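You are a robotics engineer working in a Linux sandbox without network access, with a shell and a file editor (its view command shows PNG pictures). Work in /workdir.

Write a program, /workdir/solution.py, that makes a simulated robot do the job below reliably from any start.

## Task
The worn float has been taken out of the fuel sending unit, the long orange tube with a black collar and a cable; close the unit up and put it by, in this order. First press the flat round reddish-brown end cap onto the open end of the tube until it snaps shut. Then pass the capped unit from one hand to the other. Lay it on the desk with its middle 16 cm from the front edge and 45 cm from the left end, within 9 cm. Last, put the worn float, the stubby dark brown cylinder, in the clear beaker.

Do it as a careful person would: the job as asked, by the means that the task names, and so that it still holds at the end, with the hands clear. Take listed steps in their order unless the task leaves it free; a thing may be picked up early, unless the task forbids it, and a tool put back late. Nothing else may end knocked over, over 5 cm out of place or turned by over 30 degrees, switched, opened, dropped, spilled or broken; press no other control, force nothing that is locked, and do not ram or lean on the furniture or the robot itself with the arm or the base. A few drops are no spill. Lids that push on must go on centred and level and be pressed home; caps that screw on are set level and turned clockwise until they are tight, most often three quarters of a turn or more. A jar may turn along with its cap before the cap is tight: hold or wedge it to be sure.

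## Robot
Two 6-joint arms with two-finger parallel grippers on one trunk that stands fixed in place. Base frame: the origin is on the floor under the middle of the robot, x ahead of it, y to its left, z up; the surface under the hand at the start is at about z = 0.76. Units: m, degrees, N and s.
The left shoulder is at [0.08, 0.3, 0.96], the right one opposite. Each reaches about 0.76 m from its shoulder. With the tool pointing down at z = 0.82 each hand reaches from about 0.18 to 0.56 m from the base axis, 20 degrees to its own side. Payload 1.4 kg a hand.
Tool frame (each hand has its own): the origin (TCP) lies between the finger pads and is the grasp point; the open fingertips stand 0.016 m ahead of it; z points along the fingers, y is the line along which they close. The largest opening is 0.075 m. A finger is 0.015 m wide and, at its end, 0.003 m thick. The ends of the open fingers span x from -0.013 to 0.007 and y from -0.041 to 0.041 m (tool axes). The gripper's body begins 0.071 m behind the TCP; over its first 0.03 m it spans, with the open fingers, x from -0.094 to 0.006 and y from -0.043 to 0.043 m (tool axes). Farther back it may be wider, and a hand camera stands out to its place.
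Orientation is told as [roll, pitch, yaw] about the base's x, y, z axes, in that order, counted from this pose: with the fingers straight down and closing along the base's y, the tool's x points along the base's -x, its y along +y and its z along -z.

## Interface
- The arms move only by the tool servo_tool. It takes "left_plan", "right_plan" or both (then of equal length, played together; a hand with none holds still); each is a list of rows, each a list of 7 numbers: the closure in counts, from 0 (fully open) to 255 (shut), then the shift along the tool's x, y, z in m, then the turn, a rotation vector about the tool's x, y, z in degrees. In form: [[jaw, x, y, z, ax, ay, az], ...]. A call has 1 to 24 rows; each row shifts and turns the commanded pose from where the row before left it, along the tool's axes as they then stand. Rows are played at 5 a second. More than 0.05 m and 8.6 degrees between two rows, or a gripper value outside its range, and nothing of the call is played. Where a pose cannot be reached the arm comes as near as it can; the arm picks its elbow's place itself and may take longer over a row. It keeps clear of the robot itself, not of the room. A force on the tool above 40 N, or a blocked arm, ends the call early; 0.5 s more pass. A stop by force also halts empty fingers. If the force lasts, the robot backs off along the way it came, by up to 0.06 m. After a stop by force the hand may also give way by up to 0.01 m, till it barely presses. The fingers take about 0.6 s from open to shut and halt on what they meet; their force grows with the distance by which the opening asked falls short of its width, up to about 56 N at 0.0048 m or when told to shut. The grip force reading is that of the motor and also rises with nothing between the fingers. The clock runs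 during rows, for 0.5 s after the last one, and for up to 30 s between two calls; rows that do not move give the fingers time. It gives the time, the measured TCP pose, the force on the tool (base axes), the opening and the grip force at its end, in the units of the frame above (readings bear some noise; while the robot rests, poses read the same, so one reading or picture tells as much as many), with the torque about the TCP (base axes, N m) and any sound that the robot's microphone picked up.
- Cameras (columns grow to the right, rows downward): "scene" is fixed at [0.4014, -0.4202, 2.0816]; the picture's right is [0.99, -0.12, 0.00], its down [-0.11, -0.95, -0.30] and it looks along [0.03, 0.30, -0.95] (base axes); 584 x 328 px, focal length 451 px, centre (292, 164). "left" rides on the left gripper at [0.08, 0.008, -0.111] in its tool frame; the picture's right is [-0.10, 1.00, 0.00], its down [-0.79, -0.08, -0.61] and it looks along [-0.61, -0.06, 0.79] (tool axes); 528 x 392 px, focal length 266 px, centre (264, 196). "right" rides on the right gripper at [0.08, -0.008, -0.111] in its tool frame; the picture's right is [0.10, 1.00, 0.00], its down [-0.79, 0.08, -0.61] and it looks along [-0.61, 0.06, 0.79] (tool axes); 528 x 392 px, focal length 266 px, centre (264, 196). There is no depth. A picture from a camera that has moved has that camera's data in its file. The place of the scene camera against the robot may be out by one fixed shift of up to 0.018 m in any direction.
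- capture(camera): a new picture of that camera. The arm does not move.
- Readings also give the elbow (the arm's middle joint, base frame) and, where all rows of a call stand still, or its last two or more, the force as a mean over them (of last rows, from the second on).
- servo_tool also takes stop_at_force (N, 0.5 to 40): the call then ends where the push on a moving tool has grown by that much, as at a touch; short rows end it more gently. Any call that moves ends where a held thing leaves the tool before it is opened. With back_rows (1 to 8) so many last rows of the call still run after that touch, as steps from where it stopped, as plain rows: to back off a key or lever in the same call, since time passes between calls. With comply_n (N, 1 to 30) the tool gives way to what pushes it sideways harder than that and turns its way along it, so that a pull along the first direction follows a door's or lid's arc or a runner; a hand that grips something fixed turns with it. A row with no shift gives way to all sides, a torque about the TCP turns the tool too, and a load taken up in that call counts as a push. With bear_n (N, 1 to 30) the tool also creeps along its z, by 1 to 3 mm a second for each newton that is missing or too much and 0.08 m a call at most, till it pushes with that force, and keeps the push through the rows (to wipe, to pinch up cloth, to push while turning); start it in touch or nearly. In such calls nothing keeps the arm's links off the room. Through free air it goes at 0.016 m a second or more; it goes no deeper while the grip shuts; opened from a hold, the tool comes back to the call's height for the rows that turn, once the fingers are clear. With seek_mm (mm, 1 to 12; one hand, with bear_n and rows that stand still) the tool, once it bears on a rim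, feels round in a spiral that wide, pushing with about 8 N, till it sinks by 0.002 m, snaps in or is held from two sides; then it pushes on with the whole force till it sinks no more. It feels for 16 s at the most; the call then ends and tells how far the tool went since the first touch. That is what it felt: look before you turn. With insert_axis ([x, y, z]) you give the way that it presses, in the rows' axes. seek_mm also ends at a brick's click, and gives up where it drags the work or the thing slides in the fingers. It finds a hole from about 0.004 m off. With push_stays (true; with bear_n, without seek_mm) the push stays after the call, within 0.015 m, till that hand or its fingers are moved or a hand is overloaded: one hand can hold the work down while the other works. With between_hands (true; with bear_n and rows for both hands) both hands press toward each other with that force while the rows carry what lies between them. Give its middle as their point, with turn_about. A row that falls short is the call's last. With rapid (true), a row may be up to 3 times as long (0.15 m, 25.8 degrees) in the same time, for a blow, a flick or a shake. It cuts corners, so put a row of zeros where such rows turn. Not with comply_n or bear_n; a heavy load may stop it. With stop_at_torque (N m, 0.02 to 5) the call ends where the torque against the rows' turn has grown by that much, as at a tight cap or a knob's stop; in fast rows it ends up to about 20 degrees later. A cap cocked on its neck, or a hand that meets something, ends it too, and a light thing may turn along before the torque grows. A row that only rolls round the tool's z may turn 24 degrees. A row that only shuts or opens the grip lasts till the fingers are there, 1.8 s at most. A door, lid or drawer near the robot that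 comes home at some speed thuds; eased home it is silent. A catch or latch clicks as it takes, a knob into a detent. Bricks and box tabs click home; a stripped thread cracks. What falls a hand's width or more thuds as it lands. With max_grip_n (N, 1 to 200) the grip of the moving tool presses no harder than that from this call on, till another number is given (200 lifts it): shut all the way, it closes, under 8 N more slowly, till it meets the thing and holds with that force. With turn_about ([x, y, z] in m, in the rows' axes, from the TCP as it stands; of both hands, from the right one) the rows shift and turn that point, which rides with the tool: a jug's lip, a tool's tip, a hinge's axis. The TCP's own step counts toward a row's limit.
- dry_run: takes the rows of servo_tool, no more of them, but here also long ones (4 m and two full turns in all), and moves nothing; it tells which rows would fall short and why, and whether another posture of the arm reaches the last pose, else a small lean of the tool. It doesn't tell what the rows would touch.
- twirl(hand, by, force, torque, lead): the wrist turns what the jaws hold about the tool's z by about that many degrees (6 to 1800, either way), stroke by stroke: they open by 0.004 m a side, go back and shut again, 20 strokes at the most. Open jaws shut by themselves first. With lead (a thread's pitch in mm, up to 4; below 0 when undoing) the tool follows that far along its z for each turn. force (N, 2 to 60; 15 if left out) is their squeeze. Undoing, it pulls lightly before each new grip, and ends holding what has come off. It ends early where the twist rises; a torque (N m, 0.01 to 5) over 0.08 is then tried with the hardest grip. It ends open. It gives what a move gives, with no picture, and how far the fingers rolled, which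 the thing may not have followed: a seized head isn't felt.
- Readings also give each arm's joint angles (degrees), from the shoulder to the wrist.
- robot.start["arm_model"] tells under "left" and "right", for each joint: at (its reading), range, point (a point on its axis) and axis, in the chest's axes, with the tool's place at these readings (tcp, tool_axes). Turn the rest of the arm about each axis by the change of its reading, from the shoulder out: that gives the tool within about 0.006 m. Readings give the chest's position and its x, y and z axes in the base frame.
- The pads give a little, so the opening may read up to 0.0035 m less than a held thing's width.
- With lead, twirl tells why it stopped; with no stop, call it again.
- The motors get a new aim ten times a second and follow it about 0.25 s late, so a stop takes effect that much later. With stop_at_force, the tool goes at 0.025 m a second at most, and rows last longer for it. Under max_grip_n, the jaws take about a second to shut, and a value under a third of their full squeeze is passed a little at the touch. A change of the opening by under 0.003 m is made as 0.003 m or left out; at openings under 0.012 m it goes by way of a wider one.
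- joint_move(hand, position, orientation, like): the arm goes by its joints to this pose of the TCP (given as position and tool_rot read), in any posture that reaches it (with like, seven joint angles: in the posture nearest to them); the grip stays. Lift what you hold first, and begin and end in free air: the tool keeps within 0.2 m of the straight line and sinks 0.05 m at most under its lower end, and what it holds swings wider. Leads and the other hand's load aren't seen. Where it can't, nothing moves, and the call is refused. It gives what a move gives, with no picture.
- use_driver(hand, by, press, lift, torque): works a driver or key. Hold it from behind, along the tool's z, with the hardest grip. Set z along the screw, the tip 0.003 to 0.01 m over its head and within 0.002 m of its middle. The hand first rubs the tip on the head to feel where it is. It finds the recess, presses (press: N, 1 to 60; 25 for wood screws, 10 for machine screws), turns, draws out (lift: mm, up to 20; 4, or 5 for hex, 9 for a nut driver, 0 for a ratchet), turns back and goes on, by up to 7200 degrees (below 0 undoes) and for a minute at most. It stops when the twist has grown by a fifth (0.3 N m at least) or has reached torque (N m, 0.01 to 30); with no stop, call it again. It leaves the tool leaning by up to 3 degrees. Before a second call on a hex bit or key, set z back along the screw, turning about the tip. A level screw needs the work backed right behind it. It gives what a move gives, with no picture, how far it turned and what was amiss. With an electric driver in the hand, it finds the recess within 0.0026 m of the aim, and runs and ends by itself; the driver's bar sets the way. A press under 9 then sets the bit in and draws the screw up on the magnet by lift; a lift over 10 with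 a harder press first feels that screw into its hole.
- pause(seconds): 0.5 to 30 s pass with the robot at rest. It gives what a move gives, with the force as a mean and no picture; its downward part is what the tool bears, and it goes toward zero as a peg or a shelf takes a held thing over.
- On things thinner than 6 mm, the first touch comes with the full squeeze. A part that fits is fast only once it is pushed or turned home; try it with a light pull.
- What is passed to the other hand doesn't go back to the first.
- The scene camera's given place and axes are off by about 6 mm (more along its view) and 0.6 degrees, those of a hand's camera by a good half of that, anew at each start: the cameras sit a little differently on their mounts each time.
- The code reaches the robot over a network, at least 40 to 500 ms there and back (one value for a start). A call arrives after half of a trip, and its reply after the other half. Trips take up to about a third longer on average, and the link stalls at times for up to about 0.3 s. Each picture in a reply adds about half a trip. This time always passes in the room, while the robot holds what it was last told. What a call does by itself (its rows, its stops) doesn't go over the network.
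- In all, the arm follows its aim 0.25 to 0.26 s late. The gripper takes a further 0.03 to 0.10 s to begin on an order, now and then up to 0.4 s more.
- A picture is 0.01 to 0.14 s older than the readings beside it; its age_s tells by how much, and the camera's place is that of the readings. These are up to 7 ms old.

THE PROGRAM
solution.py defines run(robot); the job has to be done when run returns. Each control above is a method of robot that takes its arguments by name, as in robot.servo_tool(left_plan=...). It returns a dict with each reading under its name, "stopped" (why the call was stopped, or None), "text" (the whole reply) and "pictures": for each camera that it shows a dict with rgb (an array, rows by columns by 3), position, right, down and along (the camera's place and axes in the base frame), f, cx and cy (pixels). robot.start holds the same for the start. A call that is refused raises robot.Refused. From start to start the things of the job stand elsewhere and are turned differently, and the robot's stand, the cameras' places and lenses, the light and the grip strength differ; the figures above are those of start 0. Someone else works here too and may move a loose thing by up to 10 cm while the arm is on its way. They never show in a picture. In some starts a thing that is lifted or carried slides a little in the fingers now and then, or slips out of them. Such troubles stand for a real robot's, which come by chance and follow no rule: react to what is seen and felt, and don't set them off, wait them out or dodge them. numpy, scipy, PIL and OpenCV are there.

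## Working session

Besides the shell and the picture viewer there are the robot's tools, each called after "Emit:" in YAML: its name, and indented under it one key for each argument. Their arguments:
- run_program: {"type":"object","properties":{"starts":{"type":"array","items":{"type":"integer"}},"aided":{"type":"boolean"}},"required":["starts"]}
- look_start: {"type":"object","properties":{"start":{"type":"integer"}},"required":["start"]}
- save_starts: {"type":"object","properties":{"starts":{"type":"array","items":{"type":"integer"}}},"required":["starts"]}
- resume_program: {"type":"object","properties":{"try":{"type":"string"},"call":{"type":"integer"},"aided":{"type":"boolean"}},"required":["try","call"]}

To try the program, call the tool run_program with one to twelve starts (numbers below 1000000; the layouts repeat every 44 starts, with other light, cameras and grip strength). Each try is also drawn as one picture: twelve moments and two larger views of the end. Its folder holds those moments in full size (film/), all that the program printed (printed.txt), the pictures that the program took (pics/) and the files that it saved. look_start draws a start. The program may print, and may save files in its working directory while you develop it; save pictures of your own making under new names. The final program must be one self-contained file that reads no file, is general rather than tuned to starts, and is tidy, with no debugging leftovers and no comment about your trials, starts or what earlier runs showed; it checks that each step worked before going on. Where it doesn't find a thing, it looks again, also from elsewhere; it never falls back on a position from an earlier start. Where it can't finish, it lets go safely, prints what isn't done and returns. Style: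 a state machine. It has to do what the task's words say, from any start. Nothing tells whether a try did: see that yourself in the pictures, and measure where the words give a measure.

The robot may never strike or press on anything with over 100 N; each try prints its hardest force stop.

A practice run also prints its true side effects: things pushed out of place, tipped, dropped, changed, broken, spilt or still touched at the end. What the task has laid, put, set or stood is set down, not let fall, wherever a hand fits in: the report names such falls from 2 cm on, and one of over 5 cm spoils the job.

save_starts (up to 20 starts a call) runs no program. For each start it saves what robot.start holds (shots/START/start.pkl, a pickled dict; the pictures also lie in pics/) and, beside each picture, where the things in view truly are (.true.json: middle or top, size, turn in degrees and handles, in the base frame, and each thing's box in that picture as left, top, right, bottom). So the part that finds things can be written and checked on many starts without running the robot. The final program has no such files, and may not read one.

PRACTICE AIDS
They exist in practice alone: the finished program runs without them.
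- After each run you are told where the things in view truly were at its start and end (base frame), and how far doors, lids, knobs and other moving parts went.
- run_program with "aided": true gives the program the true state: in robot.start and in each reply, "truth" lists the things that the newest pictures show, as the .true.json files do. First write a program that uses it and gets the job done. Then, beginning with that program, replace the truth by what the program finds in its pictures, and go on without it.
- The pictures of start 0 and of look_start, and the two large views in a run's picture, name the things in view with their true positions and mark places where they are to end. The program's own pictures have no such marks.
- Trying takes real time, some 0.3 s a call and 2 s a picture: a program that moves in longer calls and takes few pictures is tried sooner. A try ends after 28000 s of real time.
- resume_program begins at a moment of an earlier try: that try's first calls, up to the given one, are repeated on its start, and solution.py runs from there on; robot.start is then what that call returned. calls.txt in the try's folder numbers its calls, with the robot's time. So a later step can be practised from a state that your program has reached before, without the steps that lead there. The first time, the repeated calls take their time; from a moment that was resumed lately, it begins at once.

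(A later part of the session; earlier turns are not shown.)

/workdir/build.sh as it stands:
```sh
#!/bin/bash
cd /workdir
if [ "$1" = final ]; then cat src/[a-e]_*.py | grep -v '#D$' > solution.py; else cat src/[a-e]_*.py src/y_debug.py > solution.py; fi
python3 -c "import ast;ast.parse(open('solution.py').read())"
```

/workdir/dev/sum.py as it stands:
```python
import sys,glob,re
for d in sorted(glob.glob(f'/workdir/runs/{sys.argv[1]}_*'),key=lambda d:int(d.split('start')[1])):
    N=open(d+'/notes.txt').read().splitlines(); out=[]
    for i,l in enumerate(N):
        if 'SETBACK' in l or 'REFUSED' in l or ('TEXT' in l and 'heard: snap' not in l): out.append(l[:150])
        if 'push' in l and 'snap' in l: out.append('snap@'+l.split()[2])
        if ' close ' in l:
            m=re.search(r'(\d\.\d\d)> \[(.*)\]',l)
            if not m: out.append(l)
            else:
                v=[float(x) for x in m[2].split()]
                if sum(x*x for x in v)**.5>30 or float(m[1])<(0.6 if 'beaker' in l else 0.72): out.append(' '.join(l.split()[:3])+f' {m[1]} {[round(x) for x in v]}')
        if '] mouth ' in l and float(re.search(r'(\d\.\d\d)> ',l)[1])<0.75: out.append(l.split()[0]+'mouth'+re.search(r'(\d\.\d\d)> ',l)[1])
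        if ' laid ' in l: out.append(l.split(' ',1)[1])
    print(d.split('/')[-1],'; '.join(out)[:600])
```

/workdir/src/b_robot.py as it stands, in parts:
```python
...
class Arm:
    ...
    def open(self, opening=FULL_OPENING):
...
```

Emit:
run_program:
  starts: [391,479,262,263,264,265,266,267,268,269,270,271]

```text
start 391: the program ran to its end; ended at 349 s after 177 calls; force stops 0; side effects: none; picture: runs/057_start391/film.png
truly, at the start (base frame, m): fuel sending unit middle [0.48, 0.184, 0.794], turned -166.0 degrees; desk front top [0.408, -0.318, 0.76], turned -97.0 degrees; old sender float middle [0.315, -0.107, 0.775], turned -4.0 degrees; lab beaker middle [0.431, -0.145, 0.807], turned 176.0 degrees; sender connector middle [0.378, 0.156, 0.767], turned 60.0 degrees; connector latch middle [0.36, 0.148, 0.767], turned to -0.0 degrees (shut 0.0, open 14.0); fuse holder cap middle [0.652, -0.318, 0.821], turned -97.0 degrees; sender end cap middle [0.437, -0.07, 0.765], turned -97.0 degrees; sender cable middle [0.531, 0.095, 0.782]; tester switch middle [0.656, -0.278, 0.814], turned to -10.0 degrees (shut -10.0, open 10.0); fuel gauge tester middle [0.686, -0.27, 0.795], turned -97.0 degrees; one amp fuse middle [0.662, -0.387, 0.767], turned -102.0 degrees; fuse dish middle [0.659, -0.412, 0.77], turned -97.0 degrees; smoked five amp fuse middle [0.656, -0.435, 0.767], turned -97.0 degrees; test probe middle [0.601, -0.077, 0.768], turned 101.0 degrees; test probe middle [0.625, -0.088, 0.768], turned 97.0 degrees
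truly, at the end (base frame, m): fuel sending unit middle [0.473, 0.044, 0.794], turned -169.0 degrees; desk front top [0.408, -0.318, 0.76], turned -97.0 degrees; old sender float middle [0.418, -0.149, 0.78], turned 3.0 degrees; lab beaker middle [0.43, -0.148, 0.807], turned 177.0 degrees
truly, parts that move: connector latch turns from 0 (shut) to 14 (open) degrees: -0 at the start, -0 to -0 on the way, -0 at the end; tester switch turns from -10 (shut) to 10 (open) degrees: -10 at the start, -10 to -10 on the way, -10 at the end; multimeter dial turns from 0 (shut) to 135 (open) degrees: 0 at the start, 0 to 0 on the way, 0 at the end; monitor power key slides from 0 (shut) to 1 (open) mm: -0 at the start, -0 to -0 on the way, -0 at the end; keyboard tray slides from 0 (shut) to 280 (open) mm: 0 at the start, 0 to 0 on the way, 0 at the end
line_up_cap: the tube's mouth is not to be seen

start 479: the program ran to its end; ended at 204 s after 141 calls; force stops 0; side effects: none; picture: runs/057_start479/film.png
truly, at the start (base frame, m): fuel sending unit middle [0.48, 0.184, 0.794], turned -166.0 degrees; desk front top [0.408, -0.318, 0.76], turned -97.0 degrees; old sender float middle [0.315, -0.107, 0.775], turned -4.0 degrees; lab beaker middle [0.431, -0.145, 0.807], turned 176.0 degrees; sender connector middle [0.378, 0.156, 0.767], turned 60.0 degrees; connector latch middle [0.36, 0.148, 0.767], turned to -0.0 degrees (shut 0.0, open 14.0); sender cable middle [0.531, 0.095, 0.782]; sender end cap middle [0.437, -0.07, 0.765], turned -97.0 degrees; tester switch middle [0.656, -0.278, 0.814], turned to -10.0 degrees (shut -10.0, open 10.0); fuel gauge tester middle [0.686, -0.27, 0.795], turned -97.0 degrees; one amp fuse middle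 [0.662, -0.387, 0.767], turned -102.0 degrees; one amp fuse middle [0.664, -0.4, 0.767], turned -97.0 degrees; fuse dish middle [0.659, -0.412, 0.77], turned -97.0 degrees; test probe middle [0.601, -0.077, 0.768], turned 101.0 degrees; test probe middle [0.625, -0.088, 0.768], turned 97.0 degrees; tester battery middle [0.733, -0.23, 0.796], turned -97.0 degrees
truly, at the end (base frame, m): fuel sending unit middle [0.484, 0.017, 0.795], turned 137.0 degrees; old sender float middle [0.417, -0.152, 0.779], turned -18.0 degrees; lab beaker middle [0.431, -0.145, 0.807], turned 176.0 degrees
truly, parts that move: connector latch turns from 0 (shut) to 14 (open) degrees: -0 at the start, -0 to -0 on the way, -0 at the end; tester switch turns from -10 (shut) to 10 (open) degrees: -10 at the start, -10 to -10 on the way, -10 at the end; multimeter dial turns from 0 (shut) to 135 (open) degrees: 0 at the start, 0 to 0 on the way, 0 at the end; monitor power key slides from 0 (shut) to 1 (open) mm: -0 at the start, -0 to -0 on the way, -0 at the end; keyboard tray slides from 0 (shut) to 280 (open) mm: 0 at the start, 0 to 0 on the way, 0 at the end

start 262: the program ran to its end; ended at 178 s after 137 calls; force stops 0; side effects: none; picture: runs/057_start262/film.png
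truly, at the start (base frame, m): fuel sending unit middle [0.44, 0.229, 0.794], turned -162.0 degrees; desk front top [0.406, -0.276, 0.76], turned -92.0 degrees; old sender float middle [0.32, -0.086, 0.775], turned -85.0 degrees; lab beaker middle [0.314, -0.2, 0.807], turned 77.0 degrees; sender connector middle [0.341, 0.194, 0.767], turned 64.0 degrees; connector latch middle [0.324, 0.185, 0.767], turned to -0.0 degrees (shut 0.0, open 14.0); sender cable middle [0.498, 0.144, 0.782]; fuse holder cap middle [0.648, -0.259, 0.821], turned -92.0 degrees; tester switch middle [0.65, -0.218, 0.814], turned to -10.0 degrees (shut -10.0, open 10.0); fuse dish middle [0.663, -0.352, 0.77], turned -92.0 degrees; sender end cap middle [0.416, -0.027, 0.765], turned -92.0 degrees; fuel gauge tester middle [0.679, -0.208, 0.795], turned -92.0 degrees; test probe middle [0.58, -0.022, 0.768], turned 105.0 degrees; tester battery middle [0.723, -0.165, 0.796], turned -92.0 degrees; test probe middle [0.605, -0.031, 0.768], turned 101.0 degrees; black lead plug middle [0.678, 0.014, 0.797], turned -72.0 degrees
truly, at the end (base frame, m): fuel sending unit middle [0.459, 0.062, 0.795], turned 127.0 degrees; desk front top [0.406, -0.276, 0.76], turned -92.0 degrees; old sender float middle [0.315, -0.206, 0.78], turned -87.0 degrees; lab beaker middle [0.314, -0.2, 0.807], turned 77.0 degrees
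truly, parts that move: connector latch turns from 0 (shut) to 14 (open) degrees: -0 at the start, -0 to -0 on the way, -0 at the end; tester switch turns from -10 (shut) to 10 (open) degrees: -10 at the start, -10 to -10 on the way, -10 at the end; keyboard tray slides from 0 (shut) to 280 (open) mm: 0 at the start, 0 to 0 on the way, 0 at the end; multimeter dial turns from 0 (shut) to 135 (open) degrees: 0 at the start, 0 to 0 on the way, 0 at the end; caliper slider slides from 0 (shut) to 150 (open) mm: 0 at the start, 0 to 0 on the way, 0 at the end; fuel gauge needle turns from 0 (shut) to 100 (open) degrees: -0 at the start, -0 to -0 on the way, -0 at the end

start 263: the program ran to its end; ended at 198 s after 146 calls; force stops 0; side effects: none; picture: runs/057_start263/film.png
truly, at the start (base frame, m): fuel sending unit middle [0.414, 0.215, 0.794], turned -159.0 degrees; desk front top [0.405, -0.292, 0.76], turned -90.0 degrees; old sender float middle [0.327, -0.079, 0.775], turned -1.0 degrees; lab beaker middle [0.43, -0.146, 0.807], turned 177.0 degrees; sender connector middle [0.317, 0.174, 0.767], turned 67.0 degrees; connector latch middle [0.3, 0.165, 0.767], turned to -0.0 degrees (shut 0.0, open 14.0); sender cable middle [0.476, 0.133, 0.782]; fuse holder cap middle [0.646, -0.262, 0.821], turned -90.0 degrees; tester switch middle [0.646, -0.221, 0.814], turned to -10.0 degrees (shut -10.0, open 10.0); sender end cap middle [0.403, -0.042, 0.765], turned -90.0 degrees; one amp fuse middle [0.665, -0.33, 0.767], turned -95.0 degrees; five amp fuse middle [0.665, -0.354, 0.767], turned -85.0 degrees; fuse dish middle [0.665, -0.355, 0.77], turned -90.0 degrees; fuel gauge tester middle [0.674, -0.21, 0.795], turned -90.0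 degrees; one amp fuse middle [0.669, -0.342, 0.767], turned -90.0 degrees; smoked five amp fuse middle [0.665, -0.378, 0.767], turned -90.0 degrees
truly, at the end (base frame, m): fuel sending unit middle [0.426, 0.059, 0.794], turned -160.0 degrees; desk front top [0.405, -0.292, 0.76], turned -90.0 degrees; old sender float middle [0.44, -0.144, 0.779], turned -39.0 degrees; lab beaker middle [0.429, -0.146, 0.807], turned 177.0 degrees
truly, parts that move: connector latch turns from 0 (shut) to 14 (open) degrees: -0 at the start, -0 to -0 on the way, -0 at the end; tester switch turns from -10 (shut) to 10 (open) degrees: -10 at the start, -10 to -10 on the way, -10 at the end; multimeter dial turns from 0 (shut) to 135 (open) degrees: 0 at the start, 0 to 0 on the way, 0 at the end; caliper slider slides from 0 (shut) to 150 (open) mm: 0 at the start, 0 to 0 on the way, 0 at the end

start 264: the program ran to its end; ended at 186 s after 142 calls; force stops 0; side effects: none; picture: runs/057_start264/film.png
truly, at the start (base frame, m): fuel sending unit middle [0.51, 0.187, 0.794], turned -166.0 degrees; desk front top [0.438, -0.315, 0.76], turned -97.0 degrees; old sender float middle [0.344, -0.159, 0.775], turned 79.0 degrees; lab beaker middle [0.477, -0.319, 0.807], turned -64.0 degrees; sender connector middle [0.409, 0.159, 0.767], turned 60.0 degrees; connector latch middle [0.391, 0.151, 0.767], turned to -0.0 degrees (shut 0.0, open 14.0); sender end cap middle [0.467, -0.067, 0.765], turned -97.0 degrees; sender cable middle [0.561, 0.098, 0.782]; fuse holder cap middle [0.682, -0.315, 0.821], turned -97.0 degrees; fuel gauge tester middle [0.716, -0.267, 0.795], turned -97.0 degrees; fuse dish middle [0.689, -0.41, 0.77], turned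 -97.0 degrees; test probe middle [0.631, -0.074, 0.768], turned 101.0 degrees; test probe middle [0.656, -0.085, 0.768], turned 97.0 degrees; tester battery middle [0.764, -0.227, 0.796], turned -97.0 degrees; red lead plug middle [0.746, -0.079, 0.797], turned -77.0 degrees; black lead plug middle [0.732, -0.045, 0.797], turned -77.0 degrees
truly, at the end (base frame, m): fuel sending unit middle [0.513, 0.048, 0.795], turned 123.0 degrees; desk front top [0.438, -0.315, 0.76], turned -97.0 degrees; old sender float middle [0.471, -0.32, 0.779], turned 50.0 degrees; lab beaker middle [0.477, -0.319, 0.807], turned -64.0 degrees
truly, parts that move: connector latch turns from 0 (shut) to 14 (open) degrees: -0 at the start, -0 to -0 on the way, -0 at the end; multimeter dial turns from 0 (shut) to 135 (open) degrees: 0 at the start, 0 to 0 on the way, 0 at the end; fuel gauge needle turns from 0 (shut) to 100 (open) degrees: -0 at the start, -0 to -0 on the way, -0 at the end; tester switch turns from -10 (shut) to 10 (open) degrees: -10 at the start, -10 to -10 on the way, -10 at the end; keyboard tray slides from 0 (shut) to 280 (open) mm: 0 at the start, 0 to 0 on the way, 0 at the end; monitor power key slides from 0 (shut) to 1 (open) mm: -0 at the start, -0 to -0 on the way, -0 at the end

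start 265: the program ran to its end; ended at 230 s after 135 calls; force stops 0; side effects: none; picture: runs/057_start265/film.png
truly, at the start (base frame, m): fuel sending unit middle [0.453, 0.257, 0.794], turned -153.0 degrees; desk front top [0.491, -0.248, 0.76], turned -84.0 degrees; old sender float middle [0.39, -0.015, 0.775], turned 118.0 degrees; lab beaker middle [0.429, -0.192, 0.807], turned -131.0 degrees; sender connector middle [0.36, 0.208, 0.767], turned 73.0 degrees; connector latch middle [0.344, 0.197, 0.767], turned to -0.0 degrees (shut 0.0, open 14.0); sender cable middle [0.522, 0.181, 0.782]; sender end cap middle [0.465, 0.0, 0.765], turned -84.0 degrees; keyboard tray middle [0.567, -0.12, 0.648], slid to 0.0 (shut 0.0, open 0.28); fuse holder cap middle [0.729, -0.196, 0.821], turned -84.0 degrees; tester switch middle [0.725, -0.155, 0.814], turned to -10.0 degrees (shut -10.0, open 10.0); test probe middle [0.627, 0.029, 0.768], turned 114.0 degrees; one amp fuse middle [0.754, -0.261, 0.767], turned -89.0 degrees; fuse dish middle [0.756, -0.286, 0.77], turned -84.0 degrees; smoked five amp fuse middle [0.758, -0.309, 0.767], turned -84.0 degrees; test probe middle [0.653, 0.023, 0.768], turned 109.0 degrees
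truly, at the end (base frame, m): fuel sending unit middle [0.465, 0.085, 0.794], turned -167.0 degrees; desk front top [0.491, -0.248, 0.76], turned -84.0 degrees; old sender float middle [0.417, -0.197, 0.78], turned 18.0 degrees; lab beaker middle [0.429, -0.192, 0.807], turned -131.0 degrees
truly, parts that move: connector latch turns from 0 (shut) to 14 (open) degrees: -0 at the start, -0 to -0 on the way, -0 at the end; keyboard tray slides from 0 (shut) to 280 (open) mm: 0 at the start, 0 to 0 on the way, 0 at the end; tester switch turns from -10 (shut) to 10 (open) degrees: -10 at the start, -10 to -10 on the way, -10 at the end; multimeter dial turns from 0 (shut) to 135 (open) degrees: 0 at the start, 0 to 0 on the way, 0 at the end

start 266: the program ran to its end; ended at 191 s after 156 calls; force stops 0; side effects: none; picture: runs/057_start266/film.png
truly, at the start (base frame, m): fuel sending unit middle [0.444, 0.119, 0.794], turned -165.0 degrees; desk front top [0.381, -0.384, 0.76], turned -96.0 degrees; old sender float middle [0.321, -0.155, 0.775], turned 13.0 degrees; lab beaker middle [0.492, -0.364, 0.807], turned 54.0 degrees; sender end cap middle [0.406, -0.135, 0.765], turned -96.0 degrees; tester switch middle [0.629, -0.339, 0.814], turned to -10.0 degrees (shut -10.0, open 10.0); fuse holder cap middle [0.625, -0.38, 0.821], turned -96.0 degrees; sender connector middle [0.343, 0.089, 0.767], turned 61.0 degrees; fuel gauge tester middle [0.658, -0.331, 0.795], turned -96.0 degrees; test probe middle [0.57, -0.139, 0.768], turned 102.0 degrees; test probe middle [0.595, -0.15, 0.768], turned 98.0 degrees; sender cable middle [0.497, 0.031, 0.782]; fuse dish middle [0.634, -0.474, 0.77], turned -96.0 degrees; tester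 battery middle [0.705, -0.29, 0.796], turned -96.0 degrees; black lead plug middle [0.67, -0.109, 0.797], turned -76.0 degrees; multimeter dial middle [0.723, -0.111, 0.801], turned to 0.0 degrees (shut 0.0, open 135.0)
truly, at the end (base frame, m): fuel sending unit middle [0.443, -0.014, 0.795], turned 164.0 degrees; desk front top [0.381, -0.384, 0.76], turned -96.0 degrees; old sender float middle [0.493, -0.355, 0.779], turned -18.0 degrees; lab beaker middle [0.492, -0.364, 0.807], turned 54.0 degrees
truly, parts that move: tester switch turns from -10 (shut) to 10 (open) degrees: -10 at the start, -10 to -10 on the way, -10 at the end; multimeter dial turns from 0 (shut) to 135 (open) degrees: 0 at the start, 0 to 0 on the way, 0 at the end; connector latch turns from 0 (shut) to 14 (open) degrees: -0 at the start, -0 to -0 on the way, -0 at the end; monitor power key slides from 0 (shut) to 1 (open) mm: -0 at the start, -0 to -0 on the way, -0 at the end; caliper slider slides from 0 (shut) to 150 (open) mm: 0 at the start, 0 to 0 on the way, 0 at the end

start 267: the program ran to its end; ended at 225 s after 138 calls; force stops 0; side effects: none; picture: runs/057_start267/film.png
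truly, at the start (base frame, m): fuel sending unit middle [0.503, 0.167, 0.794], turned -158.0 degrees; old sender float middle [0.387, -0.075, 0.775], turned -41.0 degrees; lab beaker middle [0.474, -0.313, 0.807], turned -90.0 degrees; sender connector middle [0.406, 0.125, 0.767], turned 68.0 degrees; connector latch middle [0.389, 0.116, 0.767], turned to -0.0 degrees (shut 0.0, open 14.0); sender end cap middle [0.493, -0.09, 0.765], turned -89.0 degrees; sender cable middle [0.565, 0.085, 0.782]; fuse holder cap middle [0.739, -0.308, 0.821], turned -89.0 degrees; tester switch middle [0.738, -0.268, 0.814], turned to -10.0 degrees (shut -10.0, open 10.0); test probe middle [0.657, -0.076, 0.768], turned 109.0 degrees; fuel gauge tester middle [0.766, -0.256, 0.795], turned -89.0 degrees; test probe middle [0.683, -0.084, 0.768], turned 104.0 degrees; fuse dish middle [0.758, -0.401, 0.77], turned -89.0 degrees; smoked five amp fuse middle [0.759, -0.424, 0.767], turned -89.0 degrees; tester battery middle [0.808, -0.21, 0.796], turned -89.0 degrees
truly, at the end (base frame, m): fuel sending unit middle [0.545, 0.013, 0.793], turned 84.0 degrees; desk front top [0.497, -0.34, 0.76], turned -89.0 degrees; old sender float middle [0.478, -0.319, 0.779], turned -101.0 degrees; lab beaker middle [0.47, -0.313, 0.807], turned -89.0 degrees
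truly, parts that move: connector latch turns from 0 (shut) to 14 (open) degrees: -0 at the start, -0 to -0 on the way, -0 at the end; tester switch turns from -10 (shut) to 10 (open) degrees: -10 at the start, -10 to -10 on the way, -10 at the end; multimeter dial turns from 0 (shut) to 135 (open) degrees: 0 at the start, 0 to 0 on the way, 0 at the end

start 268: the program ran to its end; ended at 229 s after 142 calls; force stops 0; side effects: none; picture: runs/057_start268/film.png
truly, at the start (base frame, m): fuel sending unit middle [0.454, 0.222, 0.794], turned -157.0 degrees; desk front top [0.459, -0.285, 0.76], turned -88.0 degrees; old sender float middle [0.369, -0.056, 0.775], turned 43.0 degrees; lab beaker middle [0.504, -0.112, 0.807], turned 105.0 degrees; sender connector middle [0.358, 0.179, 0.767], turned 69.0 degrees; connector latch middle [0.342, 0.169, 0.767], turned to -0.0 degrees (shut 0.0, open 14.0); sender cable middle [0.518, 0.141, 0.782]; sender end cap middle [0.45, -0.035, 0.765], turned -88.0 degrees; fuse holder cap middle [0.7, -0.248, 0.821], turned -88.0 degrees; tester switch middle [0.699, -0.208, 0.814], turned to -10.0 degrees (shut -10.0, open 10.0); fuse dish middle [0.721, -0.341, 0.77], turned -88.0 degrees; fuel gauge tester middle [0.727, -0.195, 0.795], turned -88.0 degrees; smoked five amp fuse middle [0.722, -0.363, 0.767], turned -88.0 degrees; test probe middle [0.613, -0.018, 0.768], turned 110.0 degrees; test probe middle [0.639, -0.025, 0.768], turned 106.0 degrees; tester battery middle [0.767, -0.149, 0.796], turned -88.0 degrees
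truly, at the end (base frame, m): fuel sending unit middle [0.484, 0.076, 0.795], turned 131.0 degrees; desk front top [0.459, -0.285, 0.76], turned -88.0 degrees; old sender float middle [0.495, -0.111, 0.779], turned -28.0 degrees; lab beaker middle [0.505, -0.112, 0.807], turned 105.0 degrees
truly, parts that move: connector latch turns from 0 (shut) to 14 (open) degrees: -0 at the start, -0 to -0 on the way, -0 at the end; tester switch turns from -10 (shut) to 10 (open) degrees: -10 at the start, -10 to -10 on the way, -10 at the end; multimeter dial turns from 0 (shut) to 135 (open) degrees: 0 at the start, 0 to 0 on the way, 0 at the end; fuel gauge needle turns from 0 (shut) to 100 (open) degrees: -0 at the start, -0 to -0 on the way, -0 at the end

start 269: the program ran to its end; ended at 183 s after 137 calls; force stops 0; side effects: none; picture: runs/057_start269/film.png
truly, at the start (base frame, m): fuel sending unit middle [0.439, 0.209, 0.794], turned -155.0 degrees; desk front top [0.463, -0.297, 0.76], turned -86.0 degrees; old sender float middle [0.385, -0.128, 0.775], turned 131.0 degrees; lab beaker middle [0.513, -0.143, 0.807], turned 41.0 degrees; sender connector middle [0.345, 0.162, 0.767], turned 71.0 degrees; connector latch middle [0.328, 0.152, 0.767], turned to -0.0 degrees (shut 0.0, open 14.0); sender cable middle [0.506, 0.131, 0.782]; sender end cap middle [0.444, -0.048, 0.765], turned -86.0 degrees; fuse holder cap middle [0.702, -0.252, 0.821], turned -86.0 degrees; tester switch middle [0.699, -0.211, 0.814], turned to -10.0 degrees (shut -10.0, open 10.0); fuel gauge tester middle [0.727, -0.198, 0.795], turned -86.0 degrees; fuse dish middle [0.727, -0.343, 0.77], turned -86.0 degrees; test probe middle [0.607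, -0.024, 0.768], turned 112.0 degrees; test probe middle [0.633, -0.031, 0.768], turned 108.0 degrees; tester battery middle [0.766, -0.15, 0.796], turned -86.0 degrees; black lead plug middle [0.7, 0.023, 0.797], turned -66.0 degrees
truly, at the end (base frame, m): fuel sending unit middle [0.484, 0.035, 0.795], turned 122.0 degrees; desk front top [0.463, -0.297, 0.76], turned -86.0 degrees; old sender float middle [0.51, -0.142, 0.779], turned 121.0 degrees; lab beaker middle [0.513, -0.143, 0.807], turned 41.0 degrees
truly, parts that move: connector latch turns from 0 (shut) to 14 (open) degrees: -0 at the start, -0 to -0 on the way, -0 at the end; tester switch turns from -10 (shut) to 10 (open) degrees: -10 at the start, -10 to -10 on the way, -10 at the end; multimeter dial turns from 0 (shut) to 135 (open) degrees: 0 at the start, 0 to 0 on the way, 0 at the end; fuel gauge needle turns from 0 (shut) to 100 (open) degrees: -0 at the start, -0 to -0 on the way, -0 at the end; caliper slider slides from 0 (shut) to 150 (open) mm: 0 at the start, 0 to 0 on the way, 0 at the end; caliper lock screw turns from 0 (shut) to 180 (open) degrees: 0 at the start, 0 to 0 on the way, 0 at the end; keyboard tray slides from 0 (shut) to 280 (open) mm: 0 at the start, 0 to 0 on the way, 0 at the end

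start 270: the program ran to its end; ended at 186 s after 146 calls; force stops 0; side effects: none; picture: runs/057_start270/film.png
truly, at the start (base frame, m): fuel sending unit middle [0.465, 0.216, 0.794], turned -156.0 degrees; desk front top [0.48, -0.291, 0.76], turned -87.0 degrees; old sender float middle [0.389, -0.224, 0.775], turned 93.0 degrees; lab beaker middle [0.49, -0.206, 0.807], turned -105.0 degrees; sender connector middle [0.37, 0.171, 0.767], turned 70.0 degrees; connector latch middle [0.353, 0.161, 0.767], turned to -0.0 degrees (shut 0.0, open 14.0); sender cable middle [0.531, 0.137, 0.782]; sender end cap middle [0.466, -0.041, 0.765], turned -87.0 degrees; fuse holder cap middle [0.72, -0.249, 0.821], turned -87.0 degrees; tester switch middle [0.718, -0.209, 0.814], turned to -10.0 degrees (shut -10.0, open 10.0); fuel gauge tester middle [0.745, -0.196, 0.795], turned -87.0 degrees; fuse dish middle [0.743, -0.341, 0.77], turned -87.0 degrees; smoked five amp fuse middle [0.744, -0.364, 0.767], turned -87.0 degrees; test probe middle [0.629, -0.02, 0.768], turned 111.0 degrees; test probe middle [0.655, -0.027, 0.768], turned 107.0 degrees; tester battery middle [0.785, -0.148, 0.796], turned -87.0 degrees
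truly, at the end (base frame, m): fuel sending unit middle [0.499, 0.064, 0.795], turned 128.0 degrees; desk front top [0.48, -0.291, 0.76], turned -87.0 degrees; old sender float middle [0.484, -0.211, 0.779], turned 92.0 degrees; lab beaker middle [0.49, -0.206, 0.807], turned -105.0 degrees
truly, parts that move: connector latch turns from 0 (shut) to 14 (open) degrees: -0 at the start, -0 to -0 on the way, -0 at the end; tester switch turns from -10 (shut) to 10 (open) degrees: -10 at the start, -10 to -10 on the way, -10 at the end; multimeter dial turns from 0 (shut) to 135 (open) degrees: 0 at the start, 0 to 0 on the way, 0 at the end; fuel gauge needle turns from 0 (shut) to 100 (open) degrees: -0 at the start, -0 to -0 on the way, -0 at the end; caliper slider slides from 0 (shut) to 150 (open) mm: 0 at the start, 0 to 0 on the way, 0 at the end; keyboard tray slides from 0 (shut) to 280 (open) mm: 0 at the start, 0 to 0 on the way, 0 at the end

start 271: the program ran to its end; ended at 177 s after 135 calls; force stops 0; side effects: none; picture: runs/057_start271/film.png
truly, at the start (base frame, m): fuel sending unit middle [0.414, 0.185, 0.794], turned -156.0 degrees; desk front top [0.431, -0.322, 0.76], turned -86.0 degrees; old sender float middle [0.367, -0.228, 0.775], turned -114.0 degrees; lab beaker middle [0.459, -0.217, 0.807], turned 136.0 degrees; sender connector middle [0.318, 0.139, 0.767], turned 70.0 degrees; connector latch middle [0.302, 0.128, 0.767], turned to -0.0 degrees (shut 0.0, open 14.0); sender cable middle [0.479, 0.105, 0.782]; sender end cap middle [0.416, -0.073, 0.765], turned -86.0 degrees; fuse holder cap middle [0.671, -0.279, 0.821], turned -86.0 degrees; tester switch middle [0.669, -0.239, 0.814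], turned to -10.0 degrees (shut -10.0, open 10.0); fuel gauge tester middle [0.696, -0.226, 0.795], turned -86.0 degrees; fuse dish middle [0.695, -0.371, 0.77], turned -86.0 degrees; test probe middle [0.578, -0.051, 0.768], turned 111.0 degrees; test probe middle [0.605, -0.058, 0.768], turned 107.0 degrees; tester battery middle [0.736, -0.178, 0.796], turned -86.0 degrees; red lead plug middle [0.692, -0.035, 0.797], turned -66.0 degrees
truly, at the end (base frame, m): fuel sending unit middle [0.427, 0.065, 0.792], turned 102.0 degrees; desk front top [0.431, -0.322, 0.76], turned -86.0 degrees; old sender float middle [0.46, -0.218, 0.779], turned -113.0 degrees; lab beaker middle [0.459, -0.217, 0.807], turned 136.0 degrees
truly, parts that move: connector latch turns from 0 (shut) to 14 (open) degrees: -0 at the start, -0 to -0 on the way, -0 at the end; tester switch turns from -10 (shut) to 10 (open) degrees: -10 at the start, -10 to -10 on the way, -10 at the end; multimeter dial turns from 0 (shut) to 135 (open) degrees: 0 at the start, 0 to 0 on the way, 0 at the end; caliper slider slides from 0 (shut) to 150 (open) mm: 0 at the start, 0 to 0 on the way, 0 at the end; keyboard tray slides from 0 (shut) to 280 (open) mm: 0 at the start, 0 to 0 on the way, 0 at the end
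```

```bash
cd /workdir && python3 dev/sum.py 057; python3 - <<'E'
import pickle,glob,numpy as np
np.set_printoptions(precision=1,suppress=True,linewidth=200)
for d in sorted(glob.glob('runs/05[4-7]_*')):
    L=pickle.load(open(d+'/log.pkl','rb')); last={}; row=[]
    for i,(n,k,o,t) in enumerate(L):
        if t=='release_float':
            if n=='capture': row.append('look')
            else:
                side='left' if 'left_plan' in k else 'right'
                if not row: row.append(f"{side[0]} {last[side+'_grip_width']*1e3:.1f} z{last[side+'_position'][2]*1e3:.0f}")
                row.append(f"{o[side+'_grip_width']*1e3:.1f}"+('H' if 'heard' in o['text'] else ''))
        last.update(o)
    print(d[5:],*row)
E
```

```text
057_start262 snap@18; laid [ 8.5 -9.1 31.2]; laid [ 8.5 -9.1 31.1]
057_start263 [43]mouth0.72; [45]mouth0.25; snap@18; laid [-1.6 -1.5 29.9]; [121] close float 0.70 [0, 0, 4]; laid [-1.6 -1.5 29.8]
057_start264 snap@18; laid [ 5.9 13.3 32.7]; [110] close float None None; laid [ 5.9 13.3 32.7]
057_start265 snap@15; laid [-19.6 -16.6 31.4]; laid [-19.5 -16.6 31.3]
057_start266 snap@18; laid [-2.7 24. 35.5]; laid [-2.7 24. 35.5]
057_start267 snap@18; laid [17.5 -2.3 32.1]; laid [18.6 5.8 31. ]
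057_start268 snap@18; laid [ 7.7 8.8 31.9]; laid [ 7.5 8.8 32. ]
057_start269 snap@21; laid [ 15.6 -15.3 30.9]; laid [ 15.5 -15.3 30.9]
057_start270 snap@21; laid [ 7.6 8.8 31.9]; laid [ 7.7 8.8 31.8]
057_start271 snap@18; laid [-11.5 29.8 30.2]; laid [-11.6 29.8 30.6]
057_start391 [48]mouth0.45; [51]mouth0.48; [54]mouth0.53; [57]mouth0.72; [57] SETBACK the tube's mouth is not to be seen; [77]mouth0.72; [80]mouth0.74; snap@15; laid [-2.4 14.1 35.7]; [141] close float None None; [145] close float None None; laid [-2.3 14.1 35.5]
057_start479 snap@18; laid [-0.3 -2.7 34.3]; laid [-0.3 -2.7 34.2]
054_start242 r 31.1 z850 37.1 16.0 16.0 16.0 look
054_start244 r 30.8 z854 36.9 15.8 15.8 15.8 look
054_start249 r 31.1 z854 37.1 17.1 17.1 17.1 look
054_start253 r 31.0 z856 37.1 16.2 16.2 16.2 look
054_start254 r 31.1 z854 37.0 15.1 15.1 15.1 look
054_start255 r 30.8 z856 36.9 16.7 16.7 16.7 look
054_start256 r 30.4 z856 37.4 15.5 15.5 15.5 look
054_start257 r 31.2 z858 36.9 16.0 16.0 16.0 look
054_start258 r 31.0 z859 36.9 16.4 16.4 16.4 look
054_start259 r 31.3 z856 37.4 17.4 17.4 17.4 look
054_start260 r 31.0 z856 36.8 16.8 16.8 16.8 look
054_start261 r 31.0 z861 37.0 17.3 17.3 17.3 look
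055_start259 r 30.6 z853 36.6 15.6 15.6 15.6 look
055_start284 r 30.9 z858 36.9 15.8 15.8 15.8 look
055_start303
055_start347
056_start259 r 31.5 z857 37.5 17.5 17.5 17.5 look
056_start303 r 31.5 z853 37.5 17.5 17.5 17.5 look
056_start347 r 31.5 z855 37.4 17.5 17.5 17.5 look
056_start391 r 31.5 z857 37.5 17.4 17.4 17.4 look
056_start435 r 31.0 z852 37.0 17.0 17.0 17.0 look
057_start262 r 31.1 z863 37.0 17.0 17.0 17.0 look
057_start263 r 30.9 z860 36.9 15.9 15.9 15.9 look
057_start264 r 30.8 z853 36.9 17.9 14.8 14.8 look
057_start265 r 30.6 z853 36.5 15.6 15.6 15.6 look
057_start266 r 31.0 z854 37.0 15.8 15.8 15.8 look
057_start267 r 31.3 z861 37.4 14.9 14.9 14.9 look
057_start268 r 31.0 z855 36.7 16.9 16.9 16.9 look
057_start269 r 30.6 z860 36.7 15.6 15.6 15.6 look
057_start270 r 30.6 z855 37.4 17.7 15.0 15.0 look
057_start271 r 30.7 z859 36.7 14.7 14.7 14.7 look
057_start391 r 31.2 z853 37.2 17.1 17.1 17.1 look
057_start479 r 31.5 z855 37.4 17.6 17.6 17.6 look
```

```bash
cd /workdir && for r in 057_start391 057_start264; do grep -n "float" runs/$r/notes.txt | cut -c1-120; done; cat dev/sc.py
```

```text
6:[7] scan float <[701.5 -33.1 790. ] [-0. -0. -1.] 1.01>
16:[26] scan float <[701.5 -33.1 790. ] [-0. -0. -1.] 1.01>
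83:[138] scan float <[701.5 -33.1 790. ] [-0. -0. -1.] 1.01>
86:[138] STATE take_float
87:[141] close float None None
88:[145] close float None None
89:[147] close float <[ 307.5 -104.3 783.3] [-0.014 0.055 -0.998] 0.96> [-0.4 -7.2 -6.7]
90:[149] close float <[ 312.9 -106. 783.3] [-0.013 0.056 -0.998] 0.92> [ 5.4 -1.7 -0. ]
91:[151] close float <[ 314.8 -106. 784. ] [-0.016 0.055 -0.998] 0.76> [ 2. -0.1 0.7]
92:[157] float in right 0.0312 <[-4.8 0.3 5.8] [0.339 0.048 0.939] 0.76> was <[-1.8 0.3 4.9] [0.34 0.054 0.939] 0.76>
93:[157] STATE put_float
97:[170] STATE release_float
100:[177] scan float <[ 411.9 -140.3 790. ] [-0. -0. -1.] 1.02>
6:[7] scan float <[416.2 174.8 790. ] [-0. -0. -1.] 0.99>
16:[24] scan float <[416.2 174.8 790. ] [-0. -0. -1.] 0.99>
66:[107] STATE take_float
67:[110] close float None None
68:[114] close float <[ 341.2 -161.2 782.4] [ 0.004 0.016 -1. ] 0.98> [-12.6 -15.9 -7.6]
69:[116] close float <[ 345.4 -161.3 782.7] [ 0.012 0.021 -1. ] 0.95> [ 4.1 -0.2 0.3]
70:[118] close float <[ 348. -160.2 781.5] [-0.002 0.022 -1. ] 0.81> [ 2.7 1.1 -1.1]
71:[124] float in right 0.0308 <[-3.5 0.1 5.9] [ 0.346 -0.002 0.938] 0.82> was <[-1.1 -0.3 6.3] [0.355 0.021 0.935] 0.81
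72:[124] STATE put_float
76:[135] STATE release_float
79:[142] scan float <[ 480.2 -306.8 790. ] [-0. -0. -1.] 0.99>
exec(open('/workdir/dev/lib.py').read())
def dataset():
    if os.path.exists('/workdir/v/sc.pkl'): return pickle.load(open('/workdir/v/sc.pkl','rb'))
    LAY={}; D={}
    for s in sorted(map(int,os.listdir('/workdir/shots'))):
        o,T=shot(s); LAY.setdefault(s%44,{}).update(T)
        vis=truth({'truth':json.load(open(f'/workdir/shots/{s}/pics/000_scene.true.json'))})
        D[s]=(o['pictures']['scene'],set(vis))
    for d in sorted(glob.glob('/workdir/runs/0*_start*')):
        if int(d.split('/')[-1][:3])<24: continue
        if not os.path.exists(d+'/log.pkl'): continue
        L=pickle.load(open(d+'/log.pkl','rb')); c=[o for n,k,o,t in L if n=='capture' and k['camera']=='scene' and t=='survey']
        s=int(d.split('start')[1])
        if c: D[s]=(c[-1]['pictures']['scene'],set(LAY[s%44]))
    R=[(s,p,vis,LAY[s%44]) for s,(p,vis) in D.items()]
    pickle.dump(R,open('/workdir/v/sc.pkl','wb')); return R
def frame_of(T):
    if 'desk front' in T: d=T['desk front']; top=np.array(d.get('top') or d.get('centre')); w=d['yaw']
    else: d=T['sender end cap']; w=d['yaw']; top=np.array(d['centre'])+0.25*heading(w)
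    c=top-0.8*heading(w)-0.132*heading(w+90); c[2]=0.76
    return Pose(c,np.column_stack([heading(w),heading(w+90),UP]))
NAMES={'sender end cap':CAP,'old sender float':FLOAT,'lab beaker':BEAKER}
def rank(item):
    s,p,vis,T=item; v=View(p); F=frame_of(T); out=[]
    for n,th in NAMES.items():
        if n not in vis: continue
        G=[g for g in th.guesses(v,F.to_room([0.55,0,0]),0.5) if -0.03<F.to_tool(g.face)[1]<0.4]
        ok=[np.linalg.norm((g.face-T[n]['centre'])[:2])<0.045 for g in G]
        r=ok.index(True) if any(ok) else 9
        out.append((s,th.name,r,G[r].support if r<9 else 0,max([g.support for g,o in zip(G,ok) if not o],default=0),G[r] if r<9 else None))
    return out
if __name__=='__main__':
    import multiprocessing as mp,time
    t=time.time()
    with mp.Pool() as P: R=sum(P.map(rank,dataset()),[])
    for n in('cap','float','beaker'):
        X=[r for r in R if r[1]==n]; print(n,len(X),'bad',[(r[0],r[2]) for r in X if r[2]],'true',np.percentile([r[3] for r in X],[2,10,50]),'false',np.percentile([r[4] for r in X],[50,90,98]))
    pickle.dump([r[:5]+(tuple(r[5]) if r[5] else None,) for r in R],open('/workdir/v/rank.pkl','wb')); print(time.time()-t)
```

```bash
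cd /workdir && ./build.sh final && python3 dev/lint.py; wc -l solution.py; grep -n "note(\|#D\|pickle\|open(" solution.py | grep -v "\.open(\|def open"; awk 'length>120' solution.py; cp solution.py /workdir/dev/final_058.py
```

```text
undefined set()
unknown attrs []
unused defs ['run']
unused globals []
long []
1512 solution.py
```

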